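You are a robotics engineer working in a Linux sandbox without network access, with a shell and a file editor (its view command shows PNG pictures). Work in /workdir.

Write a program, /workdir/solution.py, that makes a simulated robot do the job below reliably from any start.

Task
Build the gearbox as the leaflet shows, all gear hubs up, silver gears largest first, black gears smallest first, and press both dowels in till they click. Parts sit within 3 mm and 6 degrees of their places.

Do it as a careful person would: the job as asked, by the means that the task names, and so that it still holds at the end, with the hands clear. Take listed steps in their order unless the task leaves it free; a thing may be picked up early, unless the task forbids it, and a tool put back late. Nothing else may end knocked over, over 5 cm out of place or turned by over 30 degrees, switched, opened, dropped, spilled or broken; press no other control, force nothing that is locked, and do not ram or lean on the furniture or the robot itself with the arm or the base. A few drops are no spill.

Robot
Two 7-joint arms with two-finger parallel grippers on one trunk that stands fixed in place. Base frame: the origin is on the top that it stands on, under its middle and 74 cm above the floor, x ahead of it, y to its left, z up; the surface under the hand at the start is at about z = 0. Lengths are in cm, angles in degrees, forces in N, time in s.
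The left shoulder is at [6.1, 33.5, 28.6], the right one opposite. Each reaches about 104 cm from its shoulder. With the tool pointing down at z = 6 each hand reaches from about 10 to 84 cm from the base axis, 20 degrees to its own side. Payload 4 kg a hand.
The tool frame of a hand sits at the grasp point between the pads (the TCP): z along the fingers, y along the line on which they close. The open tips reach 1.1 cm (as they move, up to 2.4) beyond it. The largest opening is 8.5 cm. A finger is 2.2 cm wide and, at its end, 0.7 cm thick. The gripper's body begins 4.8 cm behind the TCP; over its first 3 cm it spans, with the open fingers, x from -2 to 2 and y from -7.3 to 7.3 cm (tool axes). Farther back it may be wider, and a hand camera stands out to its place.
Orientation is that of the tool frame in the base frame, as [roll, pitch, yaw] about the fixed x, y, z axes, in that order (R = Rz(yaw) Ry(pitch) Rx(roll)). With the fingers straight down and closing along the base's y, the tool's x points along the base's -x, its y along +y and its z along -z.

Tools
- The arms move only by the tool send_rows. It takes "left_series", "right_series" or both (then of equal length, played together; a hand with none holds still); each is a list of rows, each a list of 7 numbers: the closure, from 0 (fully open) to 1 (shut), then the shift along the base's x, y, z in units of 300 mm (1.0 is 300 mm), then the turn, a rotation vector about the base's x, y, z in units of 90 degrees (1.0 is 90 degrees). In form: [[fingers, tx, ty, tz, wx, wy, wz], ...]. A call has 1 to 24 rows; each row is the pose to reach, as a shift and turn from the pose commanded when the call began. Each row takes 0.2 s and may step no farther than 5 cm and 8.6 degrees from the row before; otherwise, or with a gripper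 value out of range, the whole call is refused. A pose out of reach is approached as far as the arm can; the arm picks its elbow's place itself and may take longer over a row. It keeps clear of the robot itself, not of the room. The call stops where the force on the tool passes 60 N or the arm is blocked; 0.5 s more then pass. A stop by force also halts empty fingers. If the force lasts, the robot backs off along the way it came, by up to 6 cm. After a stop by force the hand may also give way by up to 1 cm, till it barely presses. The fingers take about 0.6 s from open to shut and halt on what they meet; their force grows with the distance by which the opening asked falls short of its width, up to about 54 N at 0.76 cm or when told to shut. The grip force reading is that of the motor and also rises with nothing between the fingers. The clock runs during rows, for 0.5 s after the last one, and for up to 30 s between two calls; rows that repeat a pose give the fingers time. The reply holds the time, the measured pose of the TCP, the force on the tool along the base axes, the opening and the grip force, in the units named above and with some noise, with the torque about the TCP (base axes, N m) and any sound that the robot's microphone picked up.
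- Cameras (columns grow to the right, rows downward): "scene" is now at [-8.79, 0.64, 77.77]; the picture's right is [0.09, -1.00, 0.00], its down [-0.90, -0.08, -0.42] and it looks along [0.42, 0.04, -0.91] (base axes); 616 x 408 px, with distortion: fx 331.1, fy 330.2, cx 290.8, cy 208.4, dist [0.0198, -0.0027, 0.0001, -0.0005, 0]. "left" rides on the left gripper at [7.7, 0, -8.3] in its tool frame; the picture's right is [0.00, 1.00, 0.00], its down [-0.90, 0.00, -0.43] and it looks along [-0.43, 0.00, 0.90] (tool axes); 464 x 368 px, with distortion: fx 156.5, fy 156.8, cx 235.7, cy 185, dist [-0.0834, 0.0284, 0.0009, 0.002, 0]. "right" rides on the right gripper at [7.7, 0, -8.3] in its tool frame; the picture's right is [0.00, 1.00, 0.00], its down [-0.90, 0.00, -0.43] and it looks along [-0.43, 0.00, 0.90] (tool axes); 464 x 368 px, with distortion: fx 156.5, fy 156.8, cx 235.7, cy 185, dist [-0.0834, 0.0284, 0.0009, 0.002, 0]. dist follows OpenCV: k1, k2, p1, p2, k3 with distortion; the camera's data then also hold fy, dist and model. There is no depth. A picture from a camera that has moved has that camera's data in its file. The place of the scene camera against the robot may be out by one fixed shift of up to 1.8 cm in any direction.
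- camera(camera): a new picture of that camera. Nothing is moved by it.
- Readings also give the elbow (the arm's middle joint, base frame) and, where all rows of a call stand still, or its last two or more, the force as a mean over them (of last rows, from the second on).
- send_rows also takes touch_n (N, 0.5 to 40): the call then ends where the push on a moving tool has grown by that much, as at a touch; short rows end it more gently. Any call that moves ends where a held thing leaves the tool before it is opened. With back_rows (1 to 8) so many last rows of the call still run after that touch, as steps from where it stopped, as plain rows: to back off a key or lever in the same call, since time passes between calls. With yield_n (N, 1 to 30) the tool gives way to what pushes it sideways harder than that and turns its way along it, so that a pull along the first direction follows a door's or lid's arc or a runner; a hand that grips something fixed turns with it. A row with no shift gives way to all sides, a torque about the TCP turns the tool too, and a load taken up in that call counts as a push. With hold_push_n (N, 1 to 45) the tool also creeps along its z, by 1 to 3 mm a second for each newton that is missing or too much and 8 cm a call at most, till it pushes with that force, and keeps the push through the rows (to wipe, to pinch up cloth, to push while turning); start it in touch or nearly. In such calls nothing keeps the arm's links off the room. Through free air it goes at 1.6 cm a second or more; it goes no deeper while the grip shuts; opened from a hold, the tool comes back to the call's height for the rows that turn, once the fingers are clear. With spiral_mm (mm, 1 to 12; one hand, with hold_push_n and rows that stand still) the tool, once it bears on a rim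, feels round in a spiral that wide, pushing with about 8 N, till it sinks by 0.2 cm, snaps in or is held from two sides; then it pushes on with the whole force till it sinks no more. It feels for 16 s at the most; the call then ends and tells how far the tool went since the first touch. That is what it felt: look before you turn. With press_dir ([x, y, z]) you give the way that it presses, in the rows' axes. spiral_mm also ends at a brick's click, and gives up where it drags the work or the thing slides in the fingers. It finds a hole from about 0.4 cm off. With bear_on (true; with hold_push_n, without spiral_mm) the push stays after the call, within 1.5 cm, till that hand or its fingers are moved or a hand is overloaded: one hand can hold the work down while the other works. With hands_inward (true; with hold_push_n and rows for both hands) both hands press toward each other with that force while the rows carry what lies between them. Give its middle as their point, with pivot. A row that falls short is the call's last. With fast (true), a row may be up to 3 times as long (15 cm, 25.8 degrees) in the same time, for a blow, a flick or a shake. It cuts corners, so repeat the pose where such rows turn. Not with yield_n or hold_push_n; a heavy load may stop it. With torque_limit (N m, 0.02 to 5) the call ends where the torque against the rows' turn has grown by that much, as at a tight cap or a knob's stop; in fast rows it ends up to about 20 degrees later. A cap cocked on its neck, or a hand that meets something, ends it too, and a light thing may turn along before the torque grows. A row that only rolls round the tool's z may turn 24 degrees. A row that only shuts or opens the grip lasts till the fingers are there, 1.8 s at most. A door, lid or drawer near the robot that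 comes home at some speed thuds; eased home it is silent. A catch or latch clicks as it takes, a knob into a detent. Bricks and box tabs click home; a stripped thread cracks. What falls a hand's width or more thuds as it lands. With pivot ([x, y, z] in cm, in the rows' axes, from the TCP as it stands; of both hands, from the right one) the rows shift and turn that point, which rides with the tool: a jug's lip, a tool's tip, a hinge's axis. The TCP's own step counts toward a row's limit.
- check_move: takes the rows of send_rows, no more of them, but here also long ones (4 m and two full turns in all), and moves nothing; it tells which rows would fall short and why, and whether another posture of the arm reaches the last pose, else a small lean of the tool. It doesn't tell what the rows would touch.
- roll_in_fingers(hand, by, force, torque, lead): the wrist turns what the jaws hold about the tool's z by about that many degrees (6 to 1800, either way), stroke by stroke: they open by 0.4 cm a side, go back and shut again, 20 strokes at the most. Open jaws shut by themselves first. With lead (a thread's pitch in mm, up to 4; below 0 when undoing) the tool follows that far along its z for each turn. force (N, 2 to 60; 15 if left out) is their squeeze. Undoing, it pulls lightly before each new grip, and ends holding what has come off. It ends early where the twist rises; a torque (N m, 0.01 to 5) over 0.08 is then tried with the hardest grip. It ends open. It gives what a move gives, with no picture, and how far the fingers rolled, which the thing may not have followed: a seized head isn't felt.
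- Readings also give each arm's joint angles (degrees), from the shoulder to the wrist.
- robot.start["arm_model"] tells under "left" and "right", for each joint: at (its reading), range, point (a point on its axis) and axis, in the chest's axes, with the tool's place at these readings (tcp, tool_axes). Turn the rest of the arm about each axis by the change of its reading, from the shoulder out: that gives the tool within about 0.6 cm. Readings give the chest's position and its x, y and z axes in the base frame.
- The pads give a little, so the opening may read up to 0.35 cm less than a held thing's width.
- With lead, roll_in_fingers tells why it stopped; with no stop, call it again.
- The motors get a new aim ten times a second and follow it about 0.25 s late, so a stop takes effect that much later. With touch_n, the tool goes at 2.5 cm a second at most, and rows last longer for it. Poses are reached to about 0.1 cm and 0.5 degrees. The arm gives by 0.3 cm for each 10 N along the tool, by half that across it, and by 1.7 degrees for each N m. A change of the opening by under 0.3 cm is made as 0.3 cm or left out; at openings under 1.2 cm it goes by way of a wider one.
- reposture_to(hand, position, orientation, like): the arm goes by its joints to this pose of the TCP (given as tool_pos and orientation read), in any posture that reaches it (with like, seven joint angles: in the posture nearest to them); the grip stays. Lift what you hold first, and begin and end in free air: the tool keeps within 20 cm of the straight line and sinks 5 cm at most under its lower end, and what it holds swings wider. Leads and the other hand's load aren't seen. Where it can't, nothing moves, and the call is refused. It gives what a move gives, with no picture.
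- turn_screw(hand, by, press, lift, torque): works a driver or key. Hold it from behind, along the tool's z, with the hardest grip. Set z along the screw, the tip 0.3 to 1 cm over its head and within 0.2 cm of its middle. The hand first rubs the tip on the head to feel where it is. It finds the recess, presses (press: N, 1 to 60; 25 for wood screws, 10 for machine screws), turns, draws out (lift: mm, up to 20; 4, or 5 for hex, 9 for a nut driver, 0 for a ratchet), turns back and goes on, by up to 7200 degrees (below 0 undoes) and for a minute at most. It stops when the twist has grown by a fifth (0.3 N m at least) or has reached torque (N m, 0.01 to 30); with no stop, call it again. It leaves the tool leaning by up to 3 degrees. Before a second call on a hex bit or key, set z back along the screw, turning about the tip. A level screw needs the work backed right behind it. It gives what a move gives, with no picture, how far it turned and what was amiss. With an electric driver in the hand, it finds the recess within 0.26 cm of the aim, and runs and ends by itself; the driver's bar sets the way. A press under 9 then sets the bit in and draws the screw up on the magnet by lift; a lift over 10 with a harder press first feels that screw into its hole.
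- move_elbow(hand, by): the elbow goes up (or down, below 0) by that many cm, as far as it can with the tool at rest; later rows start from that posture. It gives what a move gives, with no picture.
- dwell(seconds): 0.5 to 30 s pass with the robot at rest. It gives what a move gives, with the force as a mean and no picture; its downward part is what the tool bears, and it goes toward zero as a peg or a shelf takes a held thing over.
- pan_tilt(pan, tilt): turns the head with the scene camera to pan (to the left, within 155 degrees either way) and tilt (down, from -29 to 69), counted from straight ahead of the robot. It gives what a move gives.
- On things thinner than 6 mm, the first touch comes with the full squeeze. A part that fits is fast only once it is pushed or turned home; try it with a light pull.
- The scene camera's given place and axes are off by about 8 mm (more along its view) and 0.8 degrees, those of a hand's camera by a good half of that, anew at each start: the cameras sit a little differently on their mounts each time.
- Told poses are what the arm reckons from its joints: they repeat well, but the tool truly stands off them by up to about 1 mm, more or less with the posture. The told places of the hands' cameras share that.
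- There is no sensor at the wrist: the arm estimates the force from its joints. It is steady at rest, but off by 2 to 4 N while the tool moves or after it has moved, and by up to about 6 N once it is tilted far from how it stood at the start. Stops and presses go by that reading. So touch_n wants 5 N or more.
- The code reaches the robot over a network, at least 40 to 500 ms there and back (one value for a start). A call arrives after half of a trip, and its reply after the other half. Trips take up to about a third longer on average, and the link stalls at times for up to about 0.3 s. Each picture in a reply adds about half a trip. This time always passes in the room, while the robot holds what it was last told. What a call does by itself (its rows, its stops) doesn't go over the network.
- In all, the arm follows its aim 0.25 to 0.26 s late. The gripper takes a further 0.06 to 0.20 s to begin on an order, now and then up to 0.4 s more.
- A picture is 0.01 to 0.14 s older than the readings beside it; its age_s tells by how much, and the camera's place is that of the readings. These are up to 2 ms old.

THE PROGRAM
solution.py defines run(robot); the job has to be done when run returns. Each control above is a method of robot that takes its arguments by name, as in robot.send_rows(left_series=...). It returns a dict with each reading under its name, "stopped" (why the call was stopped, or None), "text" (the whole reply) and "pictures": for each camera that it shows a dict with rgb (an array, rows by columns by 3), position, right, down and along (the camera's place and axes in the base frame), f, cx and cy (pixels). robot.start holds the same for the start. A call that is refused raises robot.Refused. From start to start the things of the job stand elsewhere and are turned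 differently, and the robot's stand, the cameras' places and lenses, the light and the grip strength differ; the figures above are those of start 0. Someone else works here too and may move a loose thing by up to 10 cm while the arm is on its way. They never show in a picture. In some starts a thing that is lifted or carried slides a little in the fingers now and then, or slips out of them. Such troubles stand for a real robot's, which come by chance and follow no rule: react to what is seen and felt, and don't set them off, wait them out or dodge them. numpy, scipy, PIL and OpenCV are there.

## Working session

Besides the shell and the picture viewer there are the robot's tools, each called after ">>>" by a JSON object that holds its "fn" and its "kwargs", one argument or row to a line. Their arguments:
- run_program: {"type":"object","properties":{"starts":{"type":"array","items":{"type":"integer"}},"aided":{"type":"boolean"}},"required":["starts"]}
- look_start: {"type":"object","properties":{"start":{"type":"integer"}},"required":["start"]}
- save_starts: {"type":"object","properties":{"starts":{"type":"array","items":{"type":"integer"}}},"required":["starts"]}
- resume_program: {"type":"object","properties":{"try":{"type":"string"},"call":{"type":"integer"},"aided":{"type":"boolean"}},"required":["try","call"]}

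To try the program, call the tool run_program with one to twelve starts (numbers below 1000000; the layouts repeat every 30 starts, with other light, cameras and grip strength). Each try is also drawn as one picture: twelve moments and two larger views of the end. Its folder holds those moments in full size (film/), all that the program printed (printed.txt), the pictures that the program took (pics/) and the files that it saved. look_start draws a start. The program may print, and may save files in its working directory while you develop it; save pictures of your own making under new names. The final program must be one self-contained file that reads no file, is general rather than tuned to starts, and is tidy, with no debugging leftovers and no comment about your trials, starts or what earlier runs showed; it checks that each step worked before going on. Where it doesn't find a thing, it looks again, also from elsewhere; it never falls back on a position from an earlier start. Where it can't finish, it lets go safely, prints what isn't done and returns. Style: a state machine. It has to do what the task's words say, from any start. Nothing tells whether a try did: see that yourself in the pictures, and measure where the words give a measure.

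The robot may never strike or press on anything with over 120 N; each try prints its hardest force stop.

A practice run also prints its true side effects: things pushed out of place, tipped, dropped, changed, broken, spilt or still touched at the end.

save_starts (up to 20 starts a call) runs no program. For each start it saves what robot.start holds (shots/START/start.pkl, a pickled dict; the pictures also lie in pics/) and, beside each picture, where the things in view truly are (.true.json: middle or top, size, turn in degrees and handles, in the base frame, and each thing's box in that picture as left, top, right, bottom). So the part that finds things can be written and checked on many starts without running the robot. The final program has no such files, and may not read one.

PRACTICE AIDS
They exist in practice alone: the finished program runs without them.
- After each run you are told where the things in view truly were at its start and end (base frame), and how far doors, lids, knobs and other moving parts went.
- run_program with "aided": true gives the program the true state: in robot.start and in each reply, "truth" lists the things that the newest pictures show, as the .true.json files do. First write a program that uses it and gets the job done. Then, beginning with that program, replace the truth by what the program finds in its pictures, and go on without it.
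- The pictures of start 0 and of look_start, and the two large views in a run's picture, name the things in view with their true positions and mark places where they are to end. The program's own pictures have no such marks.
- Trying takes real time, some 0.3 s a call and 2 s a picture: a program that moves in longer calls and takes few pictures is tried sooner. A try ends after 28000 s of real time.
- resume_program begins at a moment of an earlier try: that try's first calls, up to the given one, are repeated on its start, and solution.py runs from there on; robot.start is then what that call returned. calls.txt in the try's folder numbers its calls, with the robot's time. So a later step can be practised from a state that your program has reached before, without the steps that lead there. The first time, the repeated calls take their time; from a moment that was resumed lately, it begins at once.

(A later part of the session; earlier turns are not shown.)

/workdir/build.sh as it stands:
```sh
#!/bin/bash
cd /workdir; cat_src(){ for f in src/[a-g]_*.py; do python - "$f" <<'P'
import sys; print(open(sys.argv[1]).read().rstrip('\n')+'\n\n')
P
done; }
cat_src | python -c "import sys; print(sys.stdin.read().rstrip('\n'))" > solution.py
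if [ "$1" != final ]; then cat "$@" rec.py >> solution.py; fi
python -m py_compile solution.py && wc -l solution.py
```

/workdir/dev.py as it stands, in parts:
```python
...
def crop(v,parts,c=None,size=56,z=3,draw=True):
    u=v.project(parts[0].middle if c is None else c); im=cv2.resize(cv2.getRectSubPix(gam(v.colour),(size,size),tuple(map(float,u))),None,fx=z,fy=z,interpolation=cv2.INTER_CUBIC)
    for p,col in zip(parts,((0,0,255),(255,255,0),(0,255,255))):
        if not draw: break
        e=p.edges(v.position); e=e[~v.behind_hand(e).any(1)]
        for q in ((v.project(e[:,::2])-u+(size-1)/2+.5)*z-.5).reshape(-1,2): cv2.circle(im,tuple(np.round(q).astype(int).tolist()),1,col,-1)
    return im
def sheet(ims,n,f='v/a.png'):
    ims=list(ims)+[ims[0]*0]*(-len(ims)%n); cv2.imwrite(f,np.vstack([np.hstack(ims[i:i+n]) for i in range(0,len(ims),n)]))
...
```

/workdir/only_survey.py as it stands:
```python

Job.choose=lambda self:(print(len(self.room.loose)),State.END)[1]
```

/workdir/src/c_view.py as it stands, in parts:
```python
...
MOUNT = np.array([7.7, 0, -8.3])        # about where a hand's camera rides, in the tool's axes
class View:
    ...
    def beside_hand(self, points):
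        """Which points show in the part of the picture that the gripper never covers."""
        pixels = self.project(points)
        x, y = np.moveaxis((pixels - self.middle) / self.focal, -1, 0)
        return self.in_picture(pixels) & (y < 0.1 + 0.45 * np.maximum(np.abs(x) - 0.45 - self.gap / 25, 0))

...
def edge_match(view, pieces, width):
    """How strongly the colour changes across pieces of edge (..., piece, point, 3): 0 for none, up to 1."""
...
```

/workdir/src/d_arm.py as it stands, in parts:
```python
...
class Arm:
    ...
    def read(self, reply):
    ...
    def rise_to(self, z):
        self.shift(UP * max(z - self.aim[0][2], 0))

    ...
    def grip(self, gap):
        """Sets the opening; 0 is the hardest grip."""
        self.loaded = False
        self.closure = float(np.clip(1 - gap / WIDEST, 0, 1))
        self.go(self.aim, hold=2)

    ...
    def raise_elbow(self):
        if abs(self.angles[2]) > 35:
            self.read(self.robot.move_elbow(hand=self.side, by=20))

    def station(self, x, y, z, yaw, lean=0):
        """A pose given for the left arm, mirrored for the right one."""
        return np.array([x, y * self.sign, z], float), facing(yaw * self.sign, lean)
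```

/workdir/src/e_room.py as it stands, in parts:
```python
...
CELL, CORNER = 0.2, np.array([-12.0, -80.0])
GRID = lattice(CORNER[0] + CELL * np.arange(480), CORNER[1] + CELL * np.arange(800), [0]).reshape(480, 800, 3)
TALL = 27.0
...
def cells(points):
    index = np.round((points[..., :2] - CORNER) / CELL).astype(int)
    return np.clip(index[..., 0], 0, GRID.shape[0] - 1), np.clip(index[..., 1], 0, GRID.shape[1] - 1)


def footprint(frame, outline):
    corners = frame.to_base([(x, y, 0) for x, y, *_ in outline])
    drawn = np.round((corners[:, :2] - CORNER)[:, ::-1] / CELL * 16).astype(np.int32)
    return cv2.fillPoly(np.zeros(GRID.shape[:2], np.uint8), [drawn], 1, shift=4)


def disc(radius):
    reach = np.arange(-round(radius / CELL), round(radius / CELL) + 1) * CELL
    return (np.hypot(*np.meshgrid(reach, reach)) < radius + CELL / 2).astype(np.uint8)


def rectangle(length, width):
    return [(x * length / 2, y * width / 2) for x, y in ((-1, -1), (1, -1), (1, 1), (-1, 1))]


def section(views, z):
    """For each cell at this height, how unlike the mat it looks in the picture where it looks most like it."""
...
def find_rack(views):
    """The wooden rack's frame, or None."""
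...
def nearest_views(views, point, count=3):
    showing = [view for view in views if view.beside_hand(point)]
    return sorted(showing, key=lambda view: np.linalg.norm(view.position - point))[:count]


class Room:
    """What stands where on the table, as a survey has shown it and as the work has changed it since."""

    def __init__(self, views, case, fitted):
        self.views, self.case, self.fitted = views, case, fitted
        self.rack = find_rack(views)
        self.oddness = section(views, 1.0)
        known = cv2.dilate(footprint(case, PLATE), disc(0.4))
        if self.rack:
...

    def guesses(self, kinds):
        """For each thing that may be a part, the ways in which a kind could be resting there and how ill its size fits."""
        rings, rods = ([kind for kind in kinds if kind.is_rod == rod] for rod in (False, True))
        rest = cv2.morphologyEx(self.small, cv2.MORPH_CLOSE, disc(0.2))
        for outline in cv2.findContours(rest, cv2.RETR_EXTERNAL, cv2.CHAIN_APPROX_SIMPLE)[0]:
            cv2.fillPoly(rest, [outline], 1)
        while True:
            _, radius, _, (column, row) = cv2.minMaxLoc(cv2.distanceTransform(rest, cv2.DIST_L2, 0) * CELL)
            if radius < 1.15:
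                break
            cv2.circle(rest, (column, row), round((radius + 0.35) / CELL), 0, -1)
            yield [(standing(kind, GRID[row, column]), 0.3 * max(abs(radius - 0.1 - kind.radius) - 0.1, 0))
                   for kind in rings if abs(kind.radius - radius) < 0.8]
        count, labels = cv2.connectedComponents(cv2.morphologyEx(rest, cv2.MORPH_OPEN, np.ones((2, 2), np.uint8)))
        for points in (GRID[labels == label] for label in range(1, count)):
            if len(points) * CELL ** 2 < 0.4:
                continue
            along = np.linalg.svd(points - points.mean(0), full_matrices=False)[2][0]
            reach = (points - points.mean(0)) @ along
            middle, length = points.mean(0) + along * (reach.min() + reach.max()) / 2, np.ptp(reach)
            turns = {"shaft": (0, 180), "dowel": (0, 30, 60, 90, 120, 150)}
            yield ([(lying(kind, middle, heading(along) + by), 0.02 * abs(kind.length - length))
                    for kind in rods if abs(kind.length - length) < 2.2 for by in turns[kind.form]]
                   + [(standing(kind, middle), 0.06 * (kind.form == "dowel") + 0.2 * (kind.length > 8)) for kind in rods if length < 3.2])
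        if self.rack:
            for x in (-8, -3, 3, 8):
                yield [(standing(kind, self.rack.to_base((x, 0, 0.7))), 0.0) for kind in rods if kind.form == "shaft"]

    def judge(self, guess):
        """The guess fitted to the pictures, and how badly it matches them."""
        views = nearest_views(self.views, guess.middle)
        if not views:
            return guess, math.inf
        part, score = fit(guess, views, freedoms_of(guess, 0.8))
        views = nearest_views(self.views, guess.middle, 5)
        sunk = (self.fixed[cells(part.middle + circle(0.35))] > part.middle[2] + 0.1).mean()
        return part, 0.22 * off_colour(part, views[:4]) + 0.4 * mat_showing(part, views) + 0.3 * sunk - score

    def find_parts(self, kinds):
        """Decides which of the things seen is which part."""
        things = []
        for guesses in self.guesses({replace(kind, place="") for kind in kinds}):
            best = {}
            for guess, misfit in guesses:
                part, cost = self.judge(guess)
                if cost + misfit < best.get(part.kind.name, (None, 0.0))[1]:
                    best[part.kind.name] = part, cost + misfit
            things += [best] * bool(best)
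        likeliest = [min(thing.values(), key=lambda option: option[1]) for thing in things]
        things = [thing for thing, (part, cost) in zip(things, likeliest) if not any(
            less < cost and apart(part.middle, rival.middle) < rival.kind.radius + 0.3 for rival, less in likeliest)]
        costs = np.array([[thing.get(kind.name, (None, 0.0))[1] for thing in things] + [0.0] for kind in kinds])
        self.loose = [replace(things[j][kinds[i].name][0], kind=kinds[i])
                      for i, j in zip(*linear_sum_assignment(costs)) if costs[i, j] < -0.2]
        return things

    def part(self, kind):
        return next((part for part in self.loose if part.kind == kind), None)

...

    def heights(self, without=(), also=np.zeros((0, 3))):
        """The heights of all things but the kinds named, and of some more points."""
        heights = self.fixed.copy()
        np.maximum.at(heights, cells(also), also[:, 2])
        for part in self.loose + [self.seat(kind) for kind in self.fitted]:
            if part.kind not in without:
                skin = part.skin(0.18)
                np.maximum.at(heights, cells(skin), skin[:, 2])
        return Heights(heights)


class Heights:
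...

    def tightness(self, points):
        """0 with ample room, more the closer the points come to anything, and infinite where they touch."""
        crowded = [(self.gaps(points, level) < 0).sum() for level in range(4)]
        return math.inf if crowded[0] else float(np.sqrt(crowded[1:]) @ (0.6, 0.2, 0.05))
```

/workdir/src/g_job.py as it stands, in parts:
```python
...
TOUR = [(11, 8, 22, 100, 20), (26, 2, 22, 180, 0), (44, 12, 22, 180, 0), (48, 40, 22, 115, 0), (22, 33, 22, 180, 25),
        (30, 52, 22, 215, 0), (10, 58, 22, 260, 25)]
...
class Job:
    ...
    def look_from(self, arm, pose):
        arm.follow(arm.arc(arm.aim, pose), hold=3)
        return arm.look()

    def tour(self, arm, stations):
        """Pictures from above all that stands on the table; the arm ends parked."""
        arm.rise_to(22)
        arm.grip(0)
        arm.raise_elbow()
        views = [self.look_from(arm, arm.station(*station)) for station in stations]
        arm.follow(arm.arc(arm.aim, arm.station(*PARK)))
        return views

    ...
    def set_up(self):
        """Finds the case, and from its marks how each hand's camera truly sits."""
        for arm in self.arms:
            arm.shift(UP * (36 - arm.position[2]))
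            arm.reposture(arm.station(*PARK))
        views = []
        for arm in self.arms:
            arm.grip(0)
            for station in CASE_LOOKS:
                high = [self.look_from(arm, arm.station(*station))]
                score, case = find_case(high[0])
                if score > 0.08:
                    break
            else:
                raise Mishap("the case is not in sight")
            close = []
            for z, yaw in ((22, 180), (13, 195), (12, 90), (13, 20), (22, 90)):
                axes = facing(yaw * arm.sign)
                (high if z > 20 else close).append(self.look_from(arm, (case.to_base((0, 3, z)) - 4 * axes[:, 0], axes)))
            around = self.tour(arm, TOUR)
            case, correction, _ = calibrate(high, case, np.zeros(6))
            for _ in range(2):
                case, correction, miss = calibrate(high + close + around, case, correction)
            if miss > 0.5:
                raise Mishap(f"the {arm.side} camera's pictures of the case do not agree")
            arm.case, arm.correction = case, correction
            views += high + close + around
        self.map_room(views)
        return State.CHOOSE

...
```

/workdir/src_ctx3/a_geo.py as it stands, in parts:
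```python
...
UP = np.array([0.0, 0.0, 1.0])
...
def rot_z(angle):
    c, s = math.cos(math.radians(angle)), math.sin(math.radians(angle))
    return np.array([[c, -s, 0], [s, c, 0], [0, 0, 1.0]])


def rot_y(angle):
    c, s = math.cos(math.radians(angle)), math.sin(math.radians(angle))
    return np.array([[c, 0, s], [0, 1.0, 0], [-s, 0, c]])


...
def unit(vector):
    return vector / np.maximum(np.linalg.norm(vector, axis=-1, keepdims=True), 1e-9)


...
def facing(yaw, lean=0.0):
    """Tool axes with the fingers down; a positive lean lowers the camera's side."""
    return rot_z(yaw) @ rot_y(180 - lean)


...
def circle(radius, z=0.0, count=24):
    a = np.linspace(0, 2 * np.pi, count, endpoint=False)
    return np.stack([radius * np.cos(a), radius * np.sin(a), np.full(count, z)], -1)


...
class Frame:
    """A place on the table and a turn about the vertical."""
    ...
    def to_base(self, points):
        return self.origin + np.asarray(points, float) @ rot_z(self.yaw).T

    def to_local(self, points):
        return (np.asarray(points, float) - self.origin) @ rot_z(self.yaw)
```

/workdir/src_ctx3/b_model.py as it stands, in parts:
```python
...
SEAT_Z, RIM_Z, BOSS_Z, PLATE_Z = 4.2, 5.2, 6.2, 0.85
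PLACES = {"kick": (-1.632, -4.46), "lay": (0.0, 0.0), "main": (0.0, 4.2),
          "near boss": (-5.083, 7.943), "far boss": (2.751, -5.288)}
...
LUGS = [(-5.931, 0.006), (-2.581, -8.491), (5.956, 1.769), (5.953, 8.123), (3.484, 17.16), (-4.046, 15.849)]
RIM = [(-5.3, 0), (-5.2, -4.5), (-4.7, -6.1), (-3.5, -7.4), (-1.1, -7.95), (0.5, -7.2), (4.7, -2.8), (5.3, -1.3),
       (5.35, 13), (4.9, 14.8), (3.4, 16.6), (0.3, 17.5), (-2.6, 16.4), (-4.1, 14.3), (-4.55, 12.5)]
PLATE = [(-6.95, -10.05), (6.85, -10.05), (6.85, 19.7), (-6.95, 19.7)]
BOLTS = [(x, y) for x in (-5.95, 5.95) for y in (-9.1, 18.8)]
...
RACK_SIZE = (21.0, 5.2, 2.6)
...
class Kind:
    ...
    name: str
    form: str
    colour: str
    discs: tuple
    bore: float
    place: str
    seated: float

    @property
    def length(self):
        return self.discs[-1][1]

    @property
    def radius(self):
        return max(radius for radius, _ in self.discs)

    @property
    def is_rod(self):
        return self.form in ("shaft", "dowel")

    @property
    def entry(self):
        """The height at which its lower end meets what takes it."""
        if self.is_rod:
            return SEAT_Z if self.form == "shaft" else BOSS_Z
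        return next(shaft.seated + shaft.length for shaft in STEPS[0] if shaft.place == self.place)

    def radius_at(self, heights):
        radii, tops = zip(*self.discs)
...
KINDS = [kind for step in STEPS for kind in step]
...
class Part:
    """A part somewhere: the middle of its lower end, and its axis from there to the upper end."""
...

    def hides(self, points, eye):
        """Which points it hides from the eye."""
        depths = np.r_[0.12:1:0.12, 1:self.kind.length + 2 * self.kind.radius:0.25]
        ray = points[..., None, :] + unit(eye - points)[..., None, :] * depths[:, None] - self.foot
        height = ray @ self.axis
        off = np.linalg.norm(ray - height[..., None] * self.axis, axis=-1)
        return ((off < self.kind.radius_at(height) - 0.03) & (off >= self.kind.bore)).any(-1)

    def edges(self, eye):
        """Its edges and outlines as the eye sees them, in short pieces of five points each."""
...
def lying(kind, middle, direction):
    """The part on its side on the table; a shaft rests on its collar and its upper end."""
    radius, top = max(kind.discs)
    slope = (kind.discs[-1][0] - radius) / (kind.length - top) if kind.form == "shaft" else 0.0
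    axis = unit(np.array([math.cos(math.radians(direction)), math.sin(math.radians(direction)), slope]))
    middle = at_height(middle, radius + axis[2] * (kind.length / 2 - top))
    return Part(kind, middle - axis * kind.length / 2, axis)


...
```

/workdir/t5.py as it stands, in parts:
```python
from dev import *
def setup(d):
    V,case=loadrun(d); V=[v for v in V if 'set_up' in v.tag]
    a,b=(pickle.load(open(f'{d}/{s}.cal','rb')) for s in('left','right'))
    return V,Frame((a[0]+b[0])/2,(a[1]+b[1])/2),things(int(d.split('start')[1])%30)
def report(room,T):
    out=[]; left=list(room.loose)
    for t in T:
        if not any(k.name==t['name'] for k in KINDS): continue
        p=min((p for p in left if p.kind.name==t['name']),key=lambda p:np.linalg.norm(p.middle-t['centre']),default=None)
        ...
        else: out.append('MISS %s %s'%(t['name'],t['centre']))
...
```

View /workdir/v/a.png

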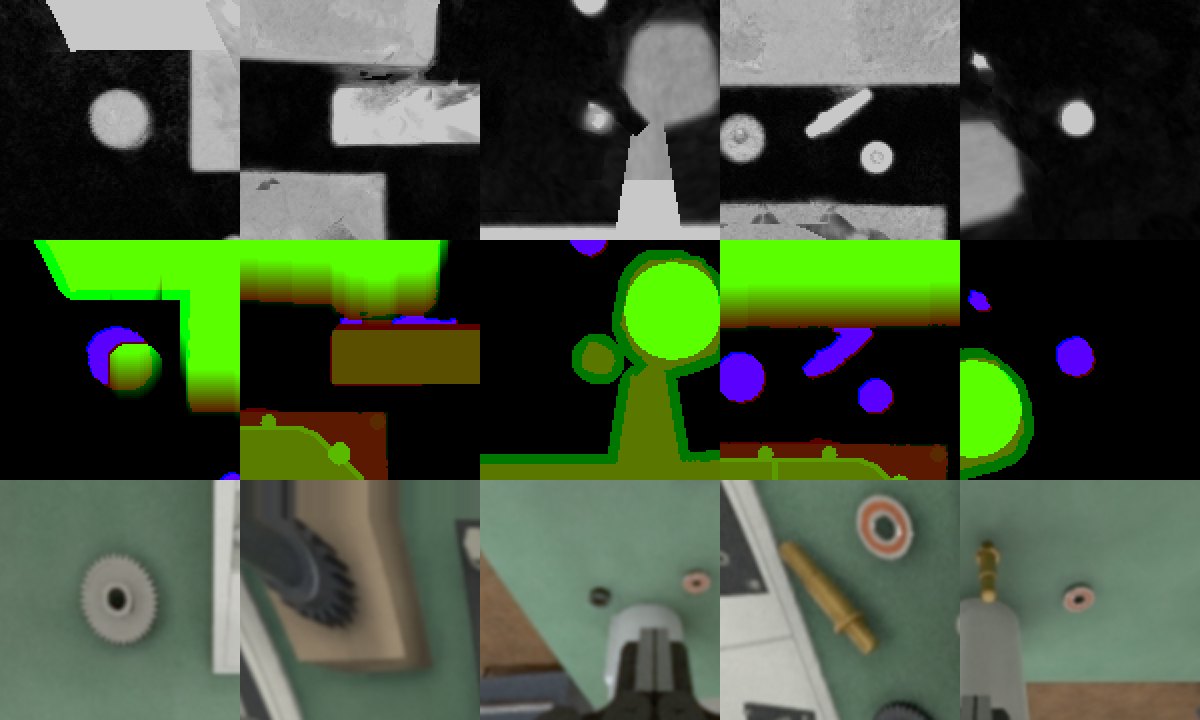

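```bash
cd /workdir; cp -r src src_ctx4; python - <<'E'
import re
s=open('src/e_room.py').read()
a=s.index('class Room:'); b=s.index('    def guesses(self, kinds):')
new='''def attitudes(kind, aslant):
    """The axes that a part can have when it rests level, or when it leans on something."""
    step = min(math.degrees(0.4 / max(kind.length / 2, kind.radius)), 15) * (1 + aslant)
    tilts = np.arange(step, 180 - step / 2, step) if aslant else [0, 180] + [90 - kind.lying_slope] * kind.is_rod
    axes = [(rot_z(yaw) @ rot_y(tilt))[:, 2] for tilt in tilts
            for yaw in np.linspace(0, 360, 1 + round(360 / step * math.sin(math.radians(tilt))), endpoint=False)]
    return [axis for axis in axes if not kind.is_even or axis @ (0, 1e-3, 1) >= 0]


class Room:
    """What stands where on the table, as a survey has shown it and as the work has changed it since."""

    def __init__(self, views, case, fitted):
        self.views, self.case, self.fitted = views, case, fitted
        self.rack = find_rack(views)
        self.solid, self.high = ((section(views, z) > 0.27).astype(np.uint8) for z in (1.0, 8.0))
        self.built = self.fixed = self.known_heights()
        self.loose = []

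    def known_heights(self):
        """The heights of the case, the rack and the robot's own stand."""
        case, rim = self.case, footprint(self.case, RIM)
        layers = [(footprint(case, PLATE), PLATE_Z), (rim, SEAT_Z), (cv2.morphologyEx(rim, cv2.MORPH_GRADIENT, disc(0.25)), RIM_Z),
                  (rim & (np.abs(case.to_local(GRID)[..., 1] - 7.2) < 0.3), RIM_Z)]
        layers += [(footprint(case, circle(0.68) + (*middle, 0)), z) for places, z in ((BOLTS, 1.4), (LUGS, RIM_Z))
                   for middle in places]
        layers += [(footprint(case, circle(1.04) + (*PLACES[name], 0)), BOSS_Z) for name in ("near boss", "far boss")]
        layers += [(footprint(Frame(np.array([6.0, y, 0]), 0), circle(4.8)), TALL) for y in (-33, 33)]
        layers.append((footprint(Frame(np.array([-3.0, 0, 0]), 0), rectangle(14, 7)), TALL))
        if self.rack:
            layers.append((footprint(self.rack, rectangle(*RACK_SIZE[:2])), RACK_SIZE[2]))
        return np.max([mask * z for mask, z in layers], 0).astype(np.float32)

    def unexplained(self):
        """The cells that are neither mat, case, rack nor a known part: those of bulky things, and all of them."""
        known = self.heights(floor=self.built).bare
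        rest = self.solid & ~cv2.dilate(((known > 0) & (known < TALL)).astype(np.uint8), disc(0.4))
        return cv2.morphologyEx(rest, cv2.MORPH_OPEN, np.ones((25, 25), np.uint8)), rest

    def map_bulk(self):
        """Adds the bulky things to the fixed heights; beyond the case, the leaflet leans back and the rest is tall."""
        bulky, rest = self.unexplained()
        tall = cv2.morphologyEx(rest & self.high, cv2.MORPH_OPEN, disc(1.2))
        bulky = cv2.dilate(bulky, disc(0.4)) | cv2.dilate(tall & cv2.dilate(bulky, disc(7)), disc(1.0))
        local = self.case.to_local(GRID)
        beyond = (bulky > 0) & (local[..., 0] > 10) & (np.abs(local[..., 1]) < 58)
        leaflet = beyond & beyond[GRID[:, 0, 0] < self.case.origin[0] + 30].any(0) & (np.abs(local[..., 1] - 4) < 32)
        heights = np.where(beyond, TALL, 4.0 * bulky)
        heights[leaflet] = np.minimum(1.8 * CELL * np.cumsum(leaflet, 0), TALL)[leaflet]
        self.fixed = np.maximum(heights, self.built).astype(np.float32)

'''
s=s[:a]+new+s[b:]
s=s.replace('''        rest = cv2.morphologyEx(self.small, cv2.MORPH_CLOSE, disc(0.2))
''','''        bulky, rest = self.unexplained()
        rest = cv2.morphologyEx(rest & ~cv2.dilate(bulky, disc(0.4)), cv2.MORPH_OPEN, np.ones((2, 2), np.uint8))
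        rest = cv2.morphologyEx(rest, cv2.MORPH_CLOSE, disc(0.2))
''')
s=s.replace("sunk = (self.fixed[cells(","sunk = (self.built[cells(")
s=s.replace('''    def heights(self, without=(), also=np.zeros((0, 3))):
        """The heights of all things but the kinds named, and of some more points."""
        heights = self.fixed.copy()''','''    def heights(self, without=(), also=np.zeros((0, 3)), floor=None):
        """The heights of all things but the kinds named, and of some more points."""
        heights = (self.fixed if floor is None else floor).copy()''')
s=s.replace('''    def part(self, kind):
''','''    def scan(self, kind, aslant, floor):
        """Places where the edges of a part show, whatever it rests on, the clearest first."""
        deep_in_bulk = cv2.erode(self.unexplained()[0], disc(2 * kind.radius + 0.6))
        where = cv2.erode(self.solid, disc(0.4)) & ~deep_in_bulk & (floor.bare < TALL)
        spots = GRID[::2, ::2][where[::2, ::2] > 0]
        spots = spots[(np.abs(spots[:, 0] - 33) < 38) & (np.abs(spots[:, 1]) < 66)]
        patches, found = np.floor(spots / 7) @ (100, 1, 0), []
        for axis in attitudes(kind, aslant):
            shape = Part(kind, -axis * kind.length / 2, axis)
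            skin = shape.skin(0.5)
            skin = skin[np.abs(skin[:, :2] @ axis[:2]) < 99] * (0.85, 0.85, 1)
            for patch in np.unique(patches):
                middles = spots[patches == patch]
                under = cells(middles[:, None] + skin)
                middles = middles + UP * (floor.bare[under] - skin[:, 2]).max(1, keepdims=True)
                middles = middles[(self.solid[under].mean(1) > 0.8) & (middles[:, 2] < 16)
                                  & (np.ptp(floor.bare[under], axis=1) >= 0.3 * aslant)]
                if len(middles):
                    middle, total, count = middles.mean(0), 0, 0.5
                    for view in nearest_views(self.views, middle, 4):
                        pieces = shape.edges(view.position - middle)[:, 1::2]
                        showing = view.beside_hand(middles) & ~floor.hides(middles + UP * skin[:, 2].max() / 2, view.position)
                        total += showing * edge_match(view, pieces + middles[:, None, None], 1.7).mean(1)
                        count += showing
                    found += [(score, at, axis) for score, at in zip(total / count + 0 * middles[:, 0], middles) if score > 0.15]
        return sorted(found, key=lambda option: -option[0])

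    def part(self, kind):
''')
s=s.replace('''    def tightness(self, points):''','''    def hides(self, points, eye):
        """Which points something stands in front of."""
        ray = points[..., None, :] + unit(eye - points)[..., None, :] * np.arange(0.6, 9, 0.4)[:, None]
        return (self.bare[cells(ray)] > ray[..., 2]).any(-1)

    def tightness(self, points):''')
open('src/e_room.py','w').write(s)
s=open('src/b_model.py').read()
s=s.replace('''    @property
    def entry(self):''','''    @property
    def is_even(self):
        """Whether its two ends are alike."""
        return len(self.discs) == 1

    @property
    def lying_slope(self):
        """The rise of its axis when it lies on its side; a shaft rests on its collar and its upper end."""
        radius, top = max(self.discs)
        return math.degrees(math.atan2(self.discs[-1][0] - radius, self.length - top))

    @property
    def entry(self):''')
s=s.replace('''    """The part on its side on the table; a shaft rests on its collar and its upper end."""
    radius, top = max(kind.discs)
    slope = (kind.discs[-1][0] - radius) / (kind.length - top) if kind.form == "shaft" else 0.0
    axis = unit(np.array([math.cos(math.radians(direction)), math.sin(math.radians(direction)), slope]))
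''','''    """The part on its side on the table."""
    radius, top = max(kind.discs)
    axis = (rot_z(direction) @ rot_y(-kind.lying_slope))[:, 0]
''')
open('src/b_model.py','w').write(s)
E
cat > m2.py <<'E'
from t5 import *
for d in sys.argv[1:]:
    V,case,T=setup(d); t0=time.time(); room=Room(V,case,[]); room.find_parts(KINDS); print(d[-7:],'%.0fs'%(time.time()-t0),report(room,T),flush=True)
    for k in KINDS:
        if not room.part(k):
            t0=time.time(); F=room.scan(k,False,room.heights(floor=room.built)); P=[]
            for s,at,ax in F:
                if all(np.linalg.norm(at-p[1])>1 for p in P): P.append((s,at,ax))
                if len(P)>150: break
            tr=[t['centre'] for t in T if t['name']==k.name]
            r=next((i for i,p in enumerate(P) if any(np.linalg.norm(p[1]-c)<.9 for c in tr)),None)
            print('   ',k.name,'%.0fs'%(time.time()-t0),len(F),'rank',r,P[r] if r is not None else '', 'top %.2f'%P[0][0],P[0][1],flush=True)
E
python m2.py runs/021_start{66,67,68,70} runs/025_start{75,78} > m2a.txt 2>&1 & python m2.py runs/025_start{83,85,86,88,89} > m2b.txt 2>&1; wait; cat m2a.txt m2b.txt
```

```text
start66 20s ['MISS hollow dowel [28.9, -11.9, 1.7]']
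    hollow dowel 8s 59127 rank 140 (np.float64(0.37520149775913786), array([ 28.4, -11.6,   2. ]), array([-0.93,  0.37,  0.  ])) top 0.54 [ 44.8 -14.    1.6]
start67 16s ['MISS short kick spindle [28.5, -21.0, 4.6]']
    short kick spindle 64s 260134 rank 2 (np.float64(0.40121023995535715), array([ 28.4, -20.8,   4.6]), array([0., 0., 1.])) top 0.42 [ 70.4  -60.8    0.91]
start68 18s ['MISS short kick spindle [44.5, -6.9, 0.9]']
    short kick spindle 70s 272962 rank 0 (np.float64(0.4238148265414768), array([44.8 , -6.8 ,  0.91]), array([ 0.59, -0.81, -0.09])) top 0.42 [44.8  -6.8   0.91]
start70 16s []
start75 13s ['MISS hollow dowel [24.0, -28.0, 1.6]']
    hollow dowel 8s 62548 rank 10 (np.float64(0.486477533976237), array([ 24.4, -27.2,   1.6]), array([0.31, 0.95, 0.  ])) top 0.57 [ 46.  -18.8   1.6]
start78 16s ['MISS black mainshaft [40.8, -10.0, 6.7]']
    black mainshaft 117s 313448 rank None  top 0.38 [ 61.2 -54.    1.1]
start83 21s ['MISS hollow dowel [29.8, -6.2, 1.4]']
    hollow dowel 9s 55407 rank None  top 0.51 [28.8 14.4  4.8]
start85 15s ['MISS hollow dowel [12.6, -20.5, 1.6]']
    hollow dowel 8s 59630 rank 2 (np.float64(0.4691614574856228), array([ 13.2, -20. ,   1.6]), array([0.88, 0.48, 0.  ])) top 0.51 [46.4  0.8  1.6]
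start86 17s ['MISS short kick spindle [37.8, -9.8, 4.6]']
    short kick spindle 71s 253841 rank 8 (np.float64(0.38415320714314777), array([37.6, -9.6,  4.6]), array([0., 0., 1.])) top 0.42 [ 69.6  -49.6    0.91]
start88 13s ['MISS hollow dowel [33.0, -22.2, 1.4]', 'FALSE hollow dowel [ 57.22 -56.05   1.2 ]']
start89 13s ['MISS hollow dowel [34.8, -11.9, 1.4]']
    hollow dowel 9s 58729 rank None  top 0.56 [ 18.  -10.4   2.2]
```

```bash
cd /workdir; cat > m3.py <<'E'
from t5 import *
ims=[]
for d,c in (('021_start66',(28.9,-11.9,1.7)),('025_start83',(29.8,-6.2,1.4)),('025_start88',(33,-22.2,1.4)),('025_start89',(34.8,-11.9,1.4)),('025_start75',(24,-28,1.6)),('025_start85',(12.6,-20.5,1.6))):
    V,case,T=setup('runs/'+d); c=np.array(c); W=nearest_views(V,c,8); print(d,case.to_local(c),[round(float(np.linalg.norm(v.position-c))) for v in W])
    ims+=[crop(v,[],c,40,4) for v in W]
sheet(ims,8)
E
python m3.py
```

```text
021_start66 [-4.55 -9.09  1.7 ] [21, 23, 24, 24, 25, 30, 31, 32]
025_start83 [ 1.26 -8.42  1.4 ] [20, 23, 23, 23, 25, 30, 30, 30]
025_start88 [-0.46 -9.43  1.4 ] [21, 23, 24, 24, 25, 30, 32, 32]
025_start89 [ 1.35 -9.12  1.4 ] [23, 23, 24, 24, 30, 31, 31, 31]
025_start75 [ -9.52 -20.27   1.6 ] [27, 32, 33, 39, 40, 40, 40, 42]
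025_start85 [-20.82 -17.7    1.6 ] [34, 34, 37, 45, 47, 49]
```

View /workdir/v/a.png

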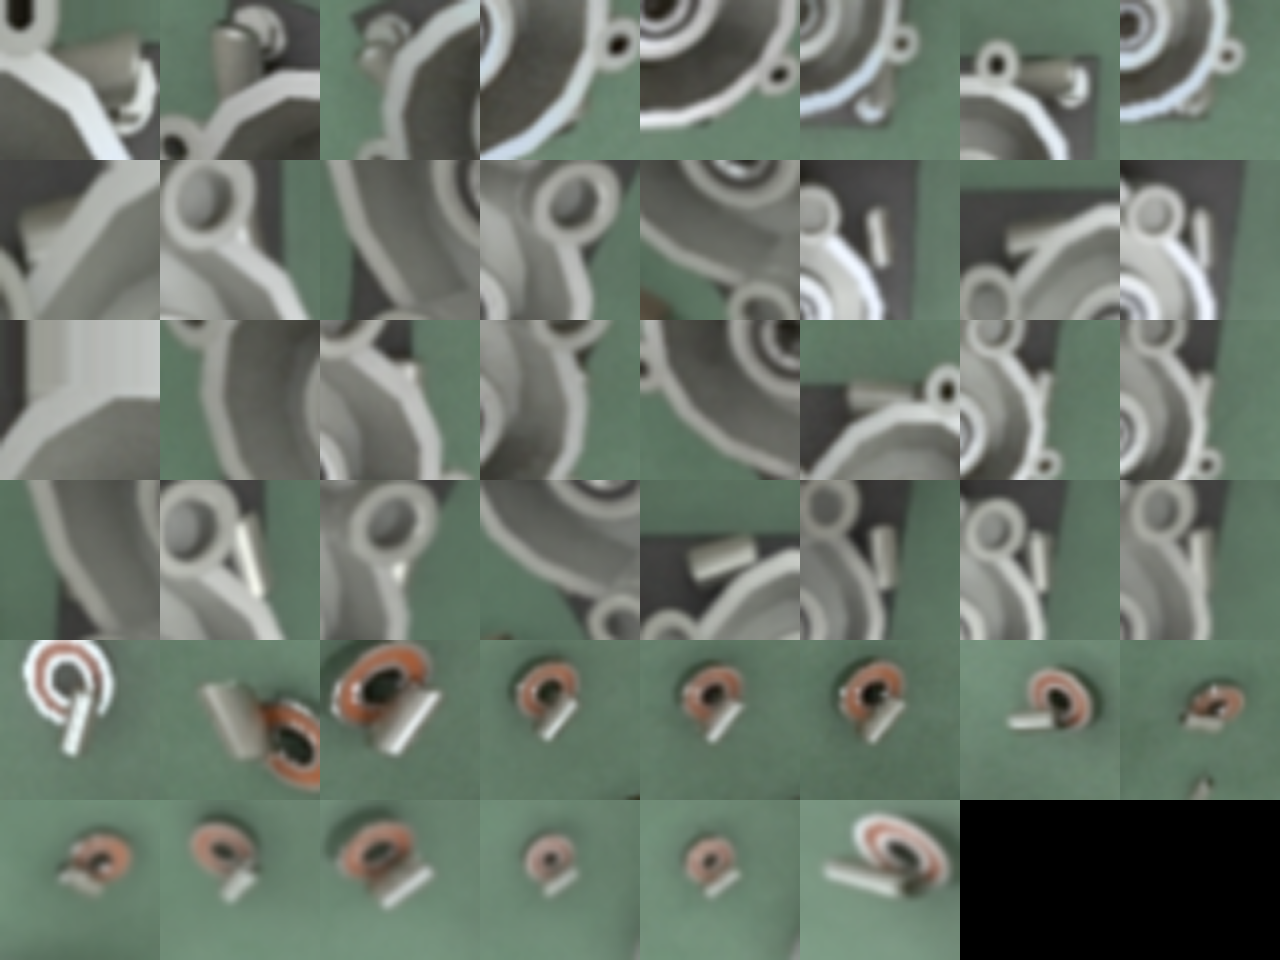

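```bash
cd /workdir; python - <<'E'
s=open('src/e_room.py').read()
s=s.replace('''if costs[i, j] < -0.2]
        return things''','''if costs[i, j] < -0.2]
        self.map_bulk()
        return things''')
open('src/e_room.py','w').write(s)
s=open('src/g_job.py').read()
s=s.replace('''    def tour(self, arm, stations):
        """Pictures from above all that stands on the table; the arm ends parked."""
        arm.rise_to(22)
        arm.grip(0)
        arm.raise_elbow()
        views = [self.look_from(arm, arm.station(*station)) for station in stations]
''','''    def tour(self, arm, case):
        """Pictures from above all that stands on the arm's side of the table; the arm ends parked."""
        arm.rise_to(22)
        arm.grip(0)
        arm.raise_elbow()
        poses = [arm.station(*station) for station in TOUR]
        poses[3:3] = [(case.to_base((x - MOUNT[0], 5 + 21 * arm.sign, 22)), facing(180)) for x in (-5, 9)]
        views = [self.look_from(arm, pose) for pose in poses]
''')
s=s.replace("around = self.tour(arm, TOUR)","around = self.tour(arm, case)").replace("self.tour(arm, TOUR)","self.tour(arm, arm.case)")
open('src/g_job.py','w').write(s)
E
./build.sh only_survey.py
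```

```text
1595 solution.py
```

>>> {"fn": "run_program", "kwargs": {
  "starts": [96,113,118,119,115],
  "aided": true
}}

```text
start 96: the program ran to its end; ended at 143 s after 74 calls; force stops 0; side effects: none; picture: runs/027_start96/film.png
truly, at the start (base frame, cm): black mainshaft middle [44.1, -24.0, 6.7], turned -85.0 degrees; silver layshaft middle [44.5, -28.9, 6.0], turned -85.0 degrees; short kick spindle middle [18.8, -0.1, 3.8], turned 77.0 degrees; largest silver gear middle [34.4, 35.0, 0.8], turned 116.0 degrees; large silver gear middle [45.7, 9.4, 0.8], turned -21.0 degrees; medium silver gear middle [29.2, 26.7, 0.8], turned 96.0 degrees; small silver gear middle [43.9, 32.7, 0.8], turned 127.0 degrees; small black gear middle [19.8, 14.9, 0.8], turned -45.0 degrees; medium black gear middle [17.6, 27.3, 0.8], turned 128.0 degrees; large black gear middle [15.3, 39.0, 0.8], turned 21.0 degrees; kick pinion middle [18.6, 7.5, 0.8], turned 56.0 degrees; kick ratchet middle [24.7, 5.4, 0.5], turned -79.0 degrees; sealed bearing middle [44.8, -14.3, 0.5], turned -164.0 degrees; sealed bearing middle [53.4, -22.6, 0.5], turned -140.0 degrees; hollow dowel middle [28.9, -11.9, 1.7], turned 0.0 degrees; hollow dowel middle [33.2, -38.9, 0.6], turned -6.0 degrees
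truly, at the end (base frame, cm): black mainshaft middle [44.1, -24.0, 6.7], turned -85.0 degrees; silver layshaft middle [44.5, -28.9, 6.0], turned -85.0 degrees; short kick spindle middle [18.8, -0.1, 3.8], turned 77.0 degrees; largest silver gear middle [34.4, 35.0, 0.8], turned 116.0 degrees; large silver gear middle [45.7, 9.4, 0.8], turned -21.0 degrees; medium silver gear middle [29.2, 26.7, 0.8], turned 96.0 degrees; small silver gear middle [43.9, 32.7, 0.8], turned 127.0 degrees; small black gear middle [19.8, 14.9, 0.8], turned -45.0 degrees; medium black gear middle [17.6, 27.3, 0.8], turned 128.0 degrees; large black gear middle [15.3, 39.0, 0.8], turned 21.0 degrees; kick pinion middle [18.6, 7.5, 0.8], turned 56.0 degrees; kick ratchet middle [24.7, 5.4, 0.5], turned -79.0 degrees; sealed bearing middle [44.8, -14.3, 0.5], turned -164.0 degrees; sealed bearing middle [53.4, -22.6, 0.5], turned -140.0 degrees; hollow dowel middle [28.9, -11.9, 1.7], turned 0.0 degrees; hollow dowel middle [33.2, -38.9, 0.6], turned -6.0 degrees
15
Not fitted: short kick spindle (kick), silver layshaft (lay), black mainshaft (main), kick pinion (kick), largest silver gear (lay), kick ratchet (kick), small black gear (main), large silver gear (lay), medium black gear (main), medium silver gear (lay), large black gear (main), small silver gear (lay), sealed bearing (main), sealed bearing (lay), hollow dowel (near boss), hollow dowel (far boss)
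time 143.1 calls 74 pics 30 cpu 19

start 113: the program ran to its end; ended at 169 s after 74 calls; force stops 0; side effects: none; picture: runs/027_start113/film.png
truly, at the start (base frame, cm): black mainshaft middle [31.0, -14.1, 6.7], turned -57.0 degrees; silver layshaft middle [33.7, -18.3, 6.0], turned -57.0 degrees; short kick spindle middle [21.9, -27.1, 3.8], turned -88.0 degrees; largest silver gear middle [12.3, 9.2, 0.8], turned -123.0 degrees; large silver gear middle [38.5, 39.7, 0.8], turned -120.0 degrees; medium silver gear middle [41.7, 7.0, 0.8], turned -16.0 degrees; small silver gear middle [18.2, 54.8, 0.8], turned -20.0 degrees; small black gear middle [49.2, 43.2, 0.8], turned 165.0 degrees; medium black gear middle [21.0, 29.1, 0.8], turned 3.0 degrees; large black gear middle [27.3, 39.6, 0.8], turned -88.0 degrees; kick pinion middle [19.8, -17.3, 0.8], turned 55.0 degrees; kick ratchet middle [43.8, -4.5, 0.5], turned -179.0 degrees; sealed bearing middle [35.1, -36.9, 0.5], turned -147.0 degrees; sealed bearing middle [21.2, -34.4, 0.5], turned -43.0 degrees; hollow dowel middle [29.8, -6.2, 1.4], turned -95.0 degrees; hollow dowel middle [14.2, -26.6, 0.6], turned 53.0 degrees
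truly, at the end (base frame, cm): black mainshaft middle [31.0, -14.1, 6.7], turned -57.0 degrees; silver layshaft middle [33.7, -18.3, 6.0], turned -57.0 degrees; short kick spindle middle [21.9, -27.1, 3.8], turned -88.0 degrees; largest silver gear middle [12.3, 9.2, 0.8], turned -123.0 degrees; large silver gear middle [38.5, 39.7, 0.8], turned -120.0 degrees; medium silver gear middle [41.7, 7.0, 0.8], turned -16.0 degrees; small silver gear middle [18.2, 54.8, 0.8], turned -20.0 degrees; small black gear middle [49.2, 43.2, 0.8], turned 165.0 degrees; medium black gear middle [21.0, 29.1, 0.8], turned 3.0 degrees; large black gear middle [27.3, 39.6, 0.8], turned -88.0 degrees; kick pinion middle [19.8, -17.3, 0.8], turned 55.0 degrees; kick ratchet middle [43.8, -4.5, 0.5], turned -179.0 degrees; sealed bearing middle [35.1, -36.9, 0.5], turned -147.0 degrees; sealed bearing middle [21.2, -34.4, 0.5], turned -43.0 degrees; hollow dowel middle [14.2, -26.6, 0.6], turned 53.0 degrees; folded orange t-shirt middle [25.0, 85.8, 2.9], turned -89.0 degrees
15
Not fitted: short kick spindle (kick), silver layshaft (lay), black mainshaft (main), kick pinion (kick), largest silver gear (lay), kick ratchet (kick), small black gear (main), large silver gear (lay), medium black gear (main), medium silver gear (lay), large black gear (main), small silver gear (lay), sealed bearing (main), sealed bearing (lay), hollow dowel (near boss), hollow dowel (far boss)
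time 168.8 calls 74 pics 30 cpu 21

start 118: the program ran to its end; ended at 135 s after 74 calls; force stops 0; side effects: none; picture: runs/027_start118/film.png
truly, at the start (base frame, cm): black mainshaft middle [44.4, -32.3, 6.7], turned -107.0 degrees; silver layshaft middle [42.9, -37.1, 6.0], turned -107.0 degrees; short kick spindle middle [18.5, -36.7, 3.8], turned 157.0 degrees; largest silver gear middle [58.9, 19.4, 0.8], turned -70.0 degrees; large silver gear middle [15.3, -3.6, 0.8], turned 19.0 degrees; medium silver gear middle [35.8, 12.2, 0.8], turned -10.0 degrees; small silver gear middle [44.2, 22.2, 0.8], turned 145.0 degrees; small black gear middle [45.6, 7.8, 0.8], turned -70.0 degrees; medium black gear middle [28.6, 15.1, 0.8], turned -132.0 degrees; large black gear middle [17.5, 28.6, 0.8], turned -171.0 degrees; kick pinion middle [25.1, -27.7, 0.8], turned -31.0 degrees; kick ratchet middle [27.9, -42.7, 0.5], turned 96.0 degrees; sealed bearing middle [16.8, -19.1, 0.5], turned 100.0 degrees; sealed bearing middle [46.8, -4.8, 0.5], turned -56.0 degrees; hollow dowel middle [33.0, -22.2, 1.4], turned -72.0 degrees; hollow dowel middle [51.2, -17.6, 0.6], turned 73.0 degrees
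truly, at the end (base frame, cm): black mainshaft middle [44.4, -32.3, 6.7], turned -107.0 degrees; silver layshaft middle [42.9, -37.1, 6.0], turned -107.0 degrees; short kick spindle middle [18.5, -36.7, 3.8], turned 157.0 degrees; largest silver gear middle [58.9, 19.4, 0.8], turned -70.0 degrees; large silver gear middle [15.3, -3.6, 0.8], turned 19.0 degrees; medium silver gear middle [35.8, 12.2, 0.8], turned -10.0 degrees; small silver gear middle [44.2, 22.2, 0.8], turned 145.0 degrees; small black gear middle [45.6, 7.8, 0.8], turned -70.0 degrees; medium black gear middle [28.6, 15.1, 0.8], turned -132.0 degrees; large black gear middle [17.5, 28.6, 0.8], turned -171.0 degrees; kick pinion middle [25.1, -27.7, 0.8], turned -31.0 degrees; kick ratchet middle [27.9, -42.7, 0.5], turned 96.0 degrees; sealed bearing middle [16.8, -19.1, 0.5], turned 100.0 degrees; sealed bearing middle [46.8, -4.8, 0.5], turned -56.0 degrees; hollow dowel middle [33.0, -22.2, 1.4], turned -72.0 degrees; hollow dowel middle [51.2, -17.6, 0.6], turned 73.0 degrees
15
Not fitted: short kick spindle (kick), silver layshaft (lay), black mainshaft (main), kick pinion (kick), largest silver gear (lay), kick ratchet (kick), small black gear (main), large silver gear (lay), medium black gear (main), medium silver gear (lay), large black gear (main), small silver gear (lay), sealed bearing (main), sealed bearing (lay), hollow dowel (near boss), hollow dowel (far boss)
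time 135.3 calls 74 pics 30 cpu 19

start 119: the program ran to its end; ended at 147 s after 74 calls; force stops 0; side effects: none; picture: runs/027_start119/film.png
truly, at the start (base frame, cm): black mainshaft middle [39.8, -18.9, 6.7], turned -89.0 degrees; silver layshaft middle [39.9, -23.9, 6.0], turned -89.0 degrees; short kick spindle middle [25.1, -27.0, 3.8], turned -55.0 degrees; largest silver gear middle [20.0, 11.5, 0.8], turned 156.0 degrees; large silver gear middle [8.3, 15.3, 0.8], turned -55.0 degrees; medium silver gear middle [43.8, 32.7, 0.8], turned 38.0 degrees; small silver gear middle [49.2, 43.3, 0.8], turned 9.0 degrees; small black gear middle [32.2, 22.3, 0.8], turned -168.0 degrees; medium black gear middle [35.6, 40.6, 0.8], turned -78.0 degrees; large black gear middle [25.1, 39.7, 0.8], turned 21.0 degrees; kick pinion middle [18.1, -11.3, 0.8], turned -38.0 degrees; kick ratchet middle [56.0, -20.4, 0.5], turned 122.0 degrees; sealed bearing middle [27.7, -18.0, 0.5], turned 168.0 degrees; sealed bearing middle [31.2, -25.3, 0.5], turned -102.0 degrees; hollow dowel middle [34.8, -11.9, 1.4], turned -77.0 degrees; hollow dowel middle [41.3, -42.1, 0.6], turned -19.0 degrees
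truly, at the end (base frame, cm): black mainshaft middle [39.8, -18.9, 6.7], turned -89.0 degrees; silver layshaft middle [39.9, -23.9, 6.0], turned -89.0 degrees; short kick spindle middle [25.1, -27.0, 3.8], turned -55.0 degrees; largest silver gear middle [20.0, 11.5, 0.8], turned 156.0 degrees; large silver gear middle [8.3, 15.3, 0.8], turned -55.0 degrees; medium silver gear middle [43.8, 32.7, 0.8], turned 38.0 degrees; small silver gear middle [49.2, 43.3, 0.8], turned 9.0 degrees; small black gear middle [32.2, 22.3, 0.8], turned -168.0 degrees; medium black gear middle [35.6, 40.6, 0.8], turned -78.0 degrees; large black gear middle [25.1, 39.7, 0.8], turned 21.0 degrees; kick pinion middle [18.1, -11.3, 0.8], turned -38.0 degrees; kick ratchet middle [56.0, -20.4, 0.5], turned 122.0 degrees; sealed bearing middle [27.7, -18.0, 0.5], turned 168.0 degrees; sealed bearing middle [31.2, -25.3, 0.5], turned -102.0 degrees; hollow dowel middle [34.8, -11.9, 1.4], turned -77.0 degrees; hollow dowel middle [41.3, -42.1, 0.6], turned -19.0 degrees
15
Not fitted: short kick spindle (kick), silver layshaft (lay), black mainshaft (main), kick pinion (kick), largest silver gear (lay), kick ratchet (kick), small black gear (main), large silver gear (lay), medium black gear (main), medium silver gear (lay), large black gear (main), small silver gear (lay), sealed bearing (main), sealed bearing (lay), hollow dowel (near boss), hollow dowel (far boss)
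time 147.2 calls 74 pics 30 cpu 19

start 115: the program ran to its end; ended at 135 s after 74 calls; force stops 0; side effects: none; picture: runs/027_start115/film.png
truly, at the start (base frame, cm): black mainshaft middle [43.4, -25.0, 6.7], turned -113.0 degrees; silver layshaft middle [41.5, -29.6, 6.0], turned -113.0 degrees; short kick spindle middle [27.9, -29.3, 3.8], turned 178.0 degrees; largest silver gear middle [16.2, 36.4, 0.8], turned -90.0 degrees; large silver gear middle [33.8, 28.3, 0.8], turned 173.0 degrees; medium silver gear middle [53.3, 45.2, 0.8], turned -52.0 degrees; small silver gear middle [14.6, 23.6, 0.8], turned -121.0 degrees; small black gear middle [20.4, 29.9, 0.8], turned -114.0 degrees; medium black gear middle [34.0, 35.3, 0.8], turned -172.0 degrees; large black gear middle [47.6, 32.4, 0.8], turned -29.0 degrees; kick pinion middle [26.8, -15.9, 0.8], turned 13.0 degrees; kick ratchet middle [39.5, -18.0, 0.5], turned -68.0 degrees; sealed bearing middle [46.8, 0.9, 0.5], turned -57.0 degrees; sealed bearing middle [13.9, -19.9, 0.5], turned 35.0 degrees; hollow dowel middle [12.6, -20.5, 1.6], turned -135.0 degrees; hollow dowel middle [50.6, -30.8, 0.6], turned -148.0 degrees
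truly, at the end (base frame, cm): black mainshaft middle [43.4, -25.0, 6.7], turned -113.0 degrees; silver layshaft middle [41.5, -29.6, 6.0], turned -113.0 degrees; short kick spindle middle [27.9, -29.3, 3.8], turned 178.0 degrees; largest silver gear middle [16.2, 36.4, 0.8], turned -90.0 degrees; large silver gear middle [33.8, 28.3, 0.8], turned 173.0 degrees; medium silver gear middle [53.3, 45.2, 0.8], turned -52.0 degrees; small silver gear middle [14.6, 23.6, 0.8], turned -121.0 degrees; small black gear middle [20.4, 29.9, 0.8], turned -114.0 degrees; medium black gear middle [34.0, 35.3, 0.8], turned -172.0 degrees; large black gear middle [47.6, 32.4, 0.8], turned -29.0 degrees; kick pinion middle [26.8, -15.9, 0.8], turned 13.0 degrees; kick ratchet middle [39.5, -18.0, 0.5], turned -68.0 degrees; sealed bearing middle [46.8, 0.9, 0.5], turned -57.0 degrees; sealed bearing middle [13.9, -19.9, 0.5], turned 35.0 degrees; hollow dowel middle [12.6, -20.5, 1.6], turned -135.0 degrees; hollow dowel middle [50.6, -30.8, 0.6], turned -148.0 degrees
15
Not fitted: short kick spindle (kick), silver layshaft (lay), black mainshaft (main), kick pinion (kick), largest silver gear (lay), kick ratchet (kick), small black gear (main), large silver gear (lay), medium black gear (main), medium silver gear (lay), large black gear (main), small silver gear (lay), sealed bearing (main), sealed bearing (lay), hollow dowel (near boss), hollow dowel (far boss)
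time 134.5 calls 74 pics 30 cpu 20
```

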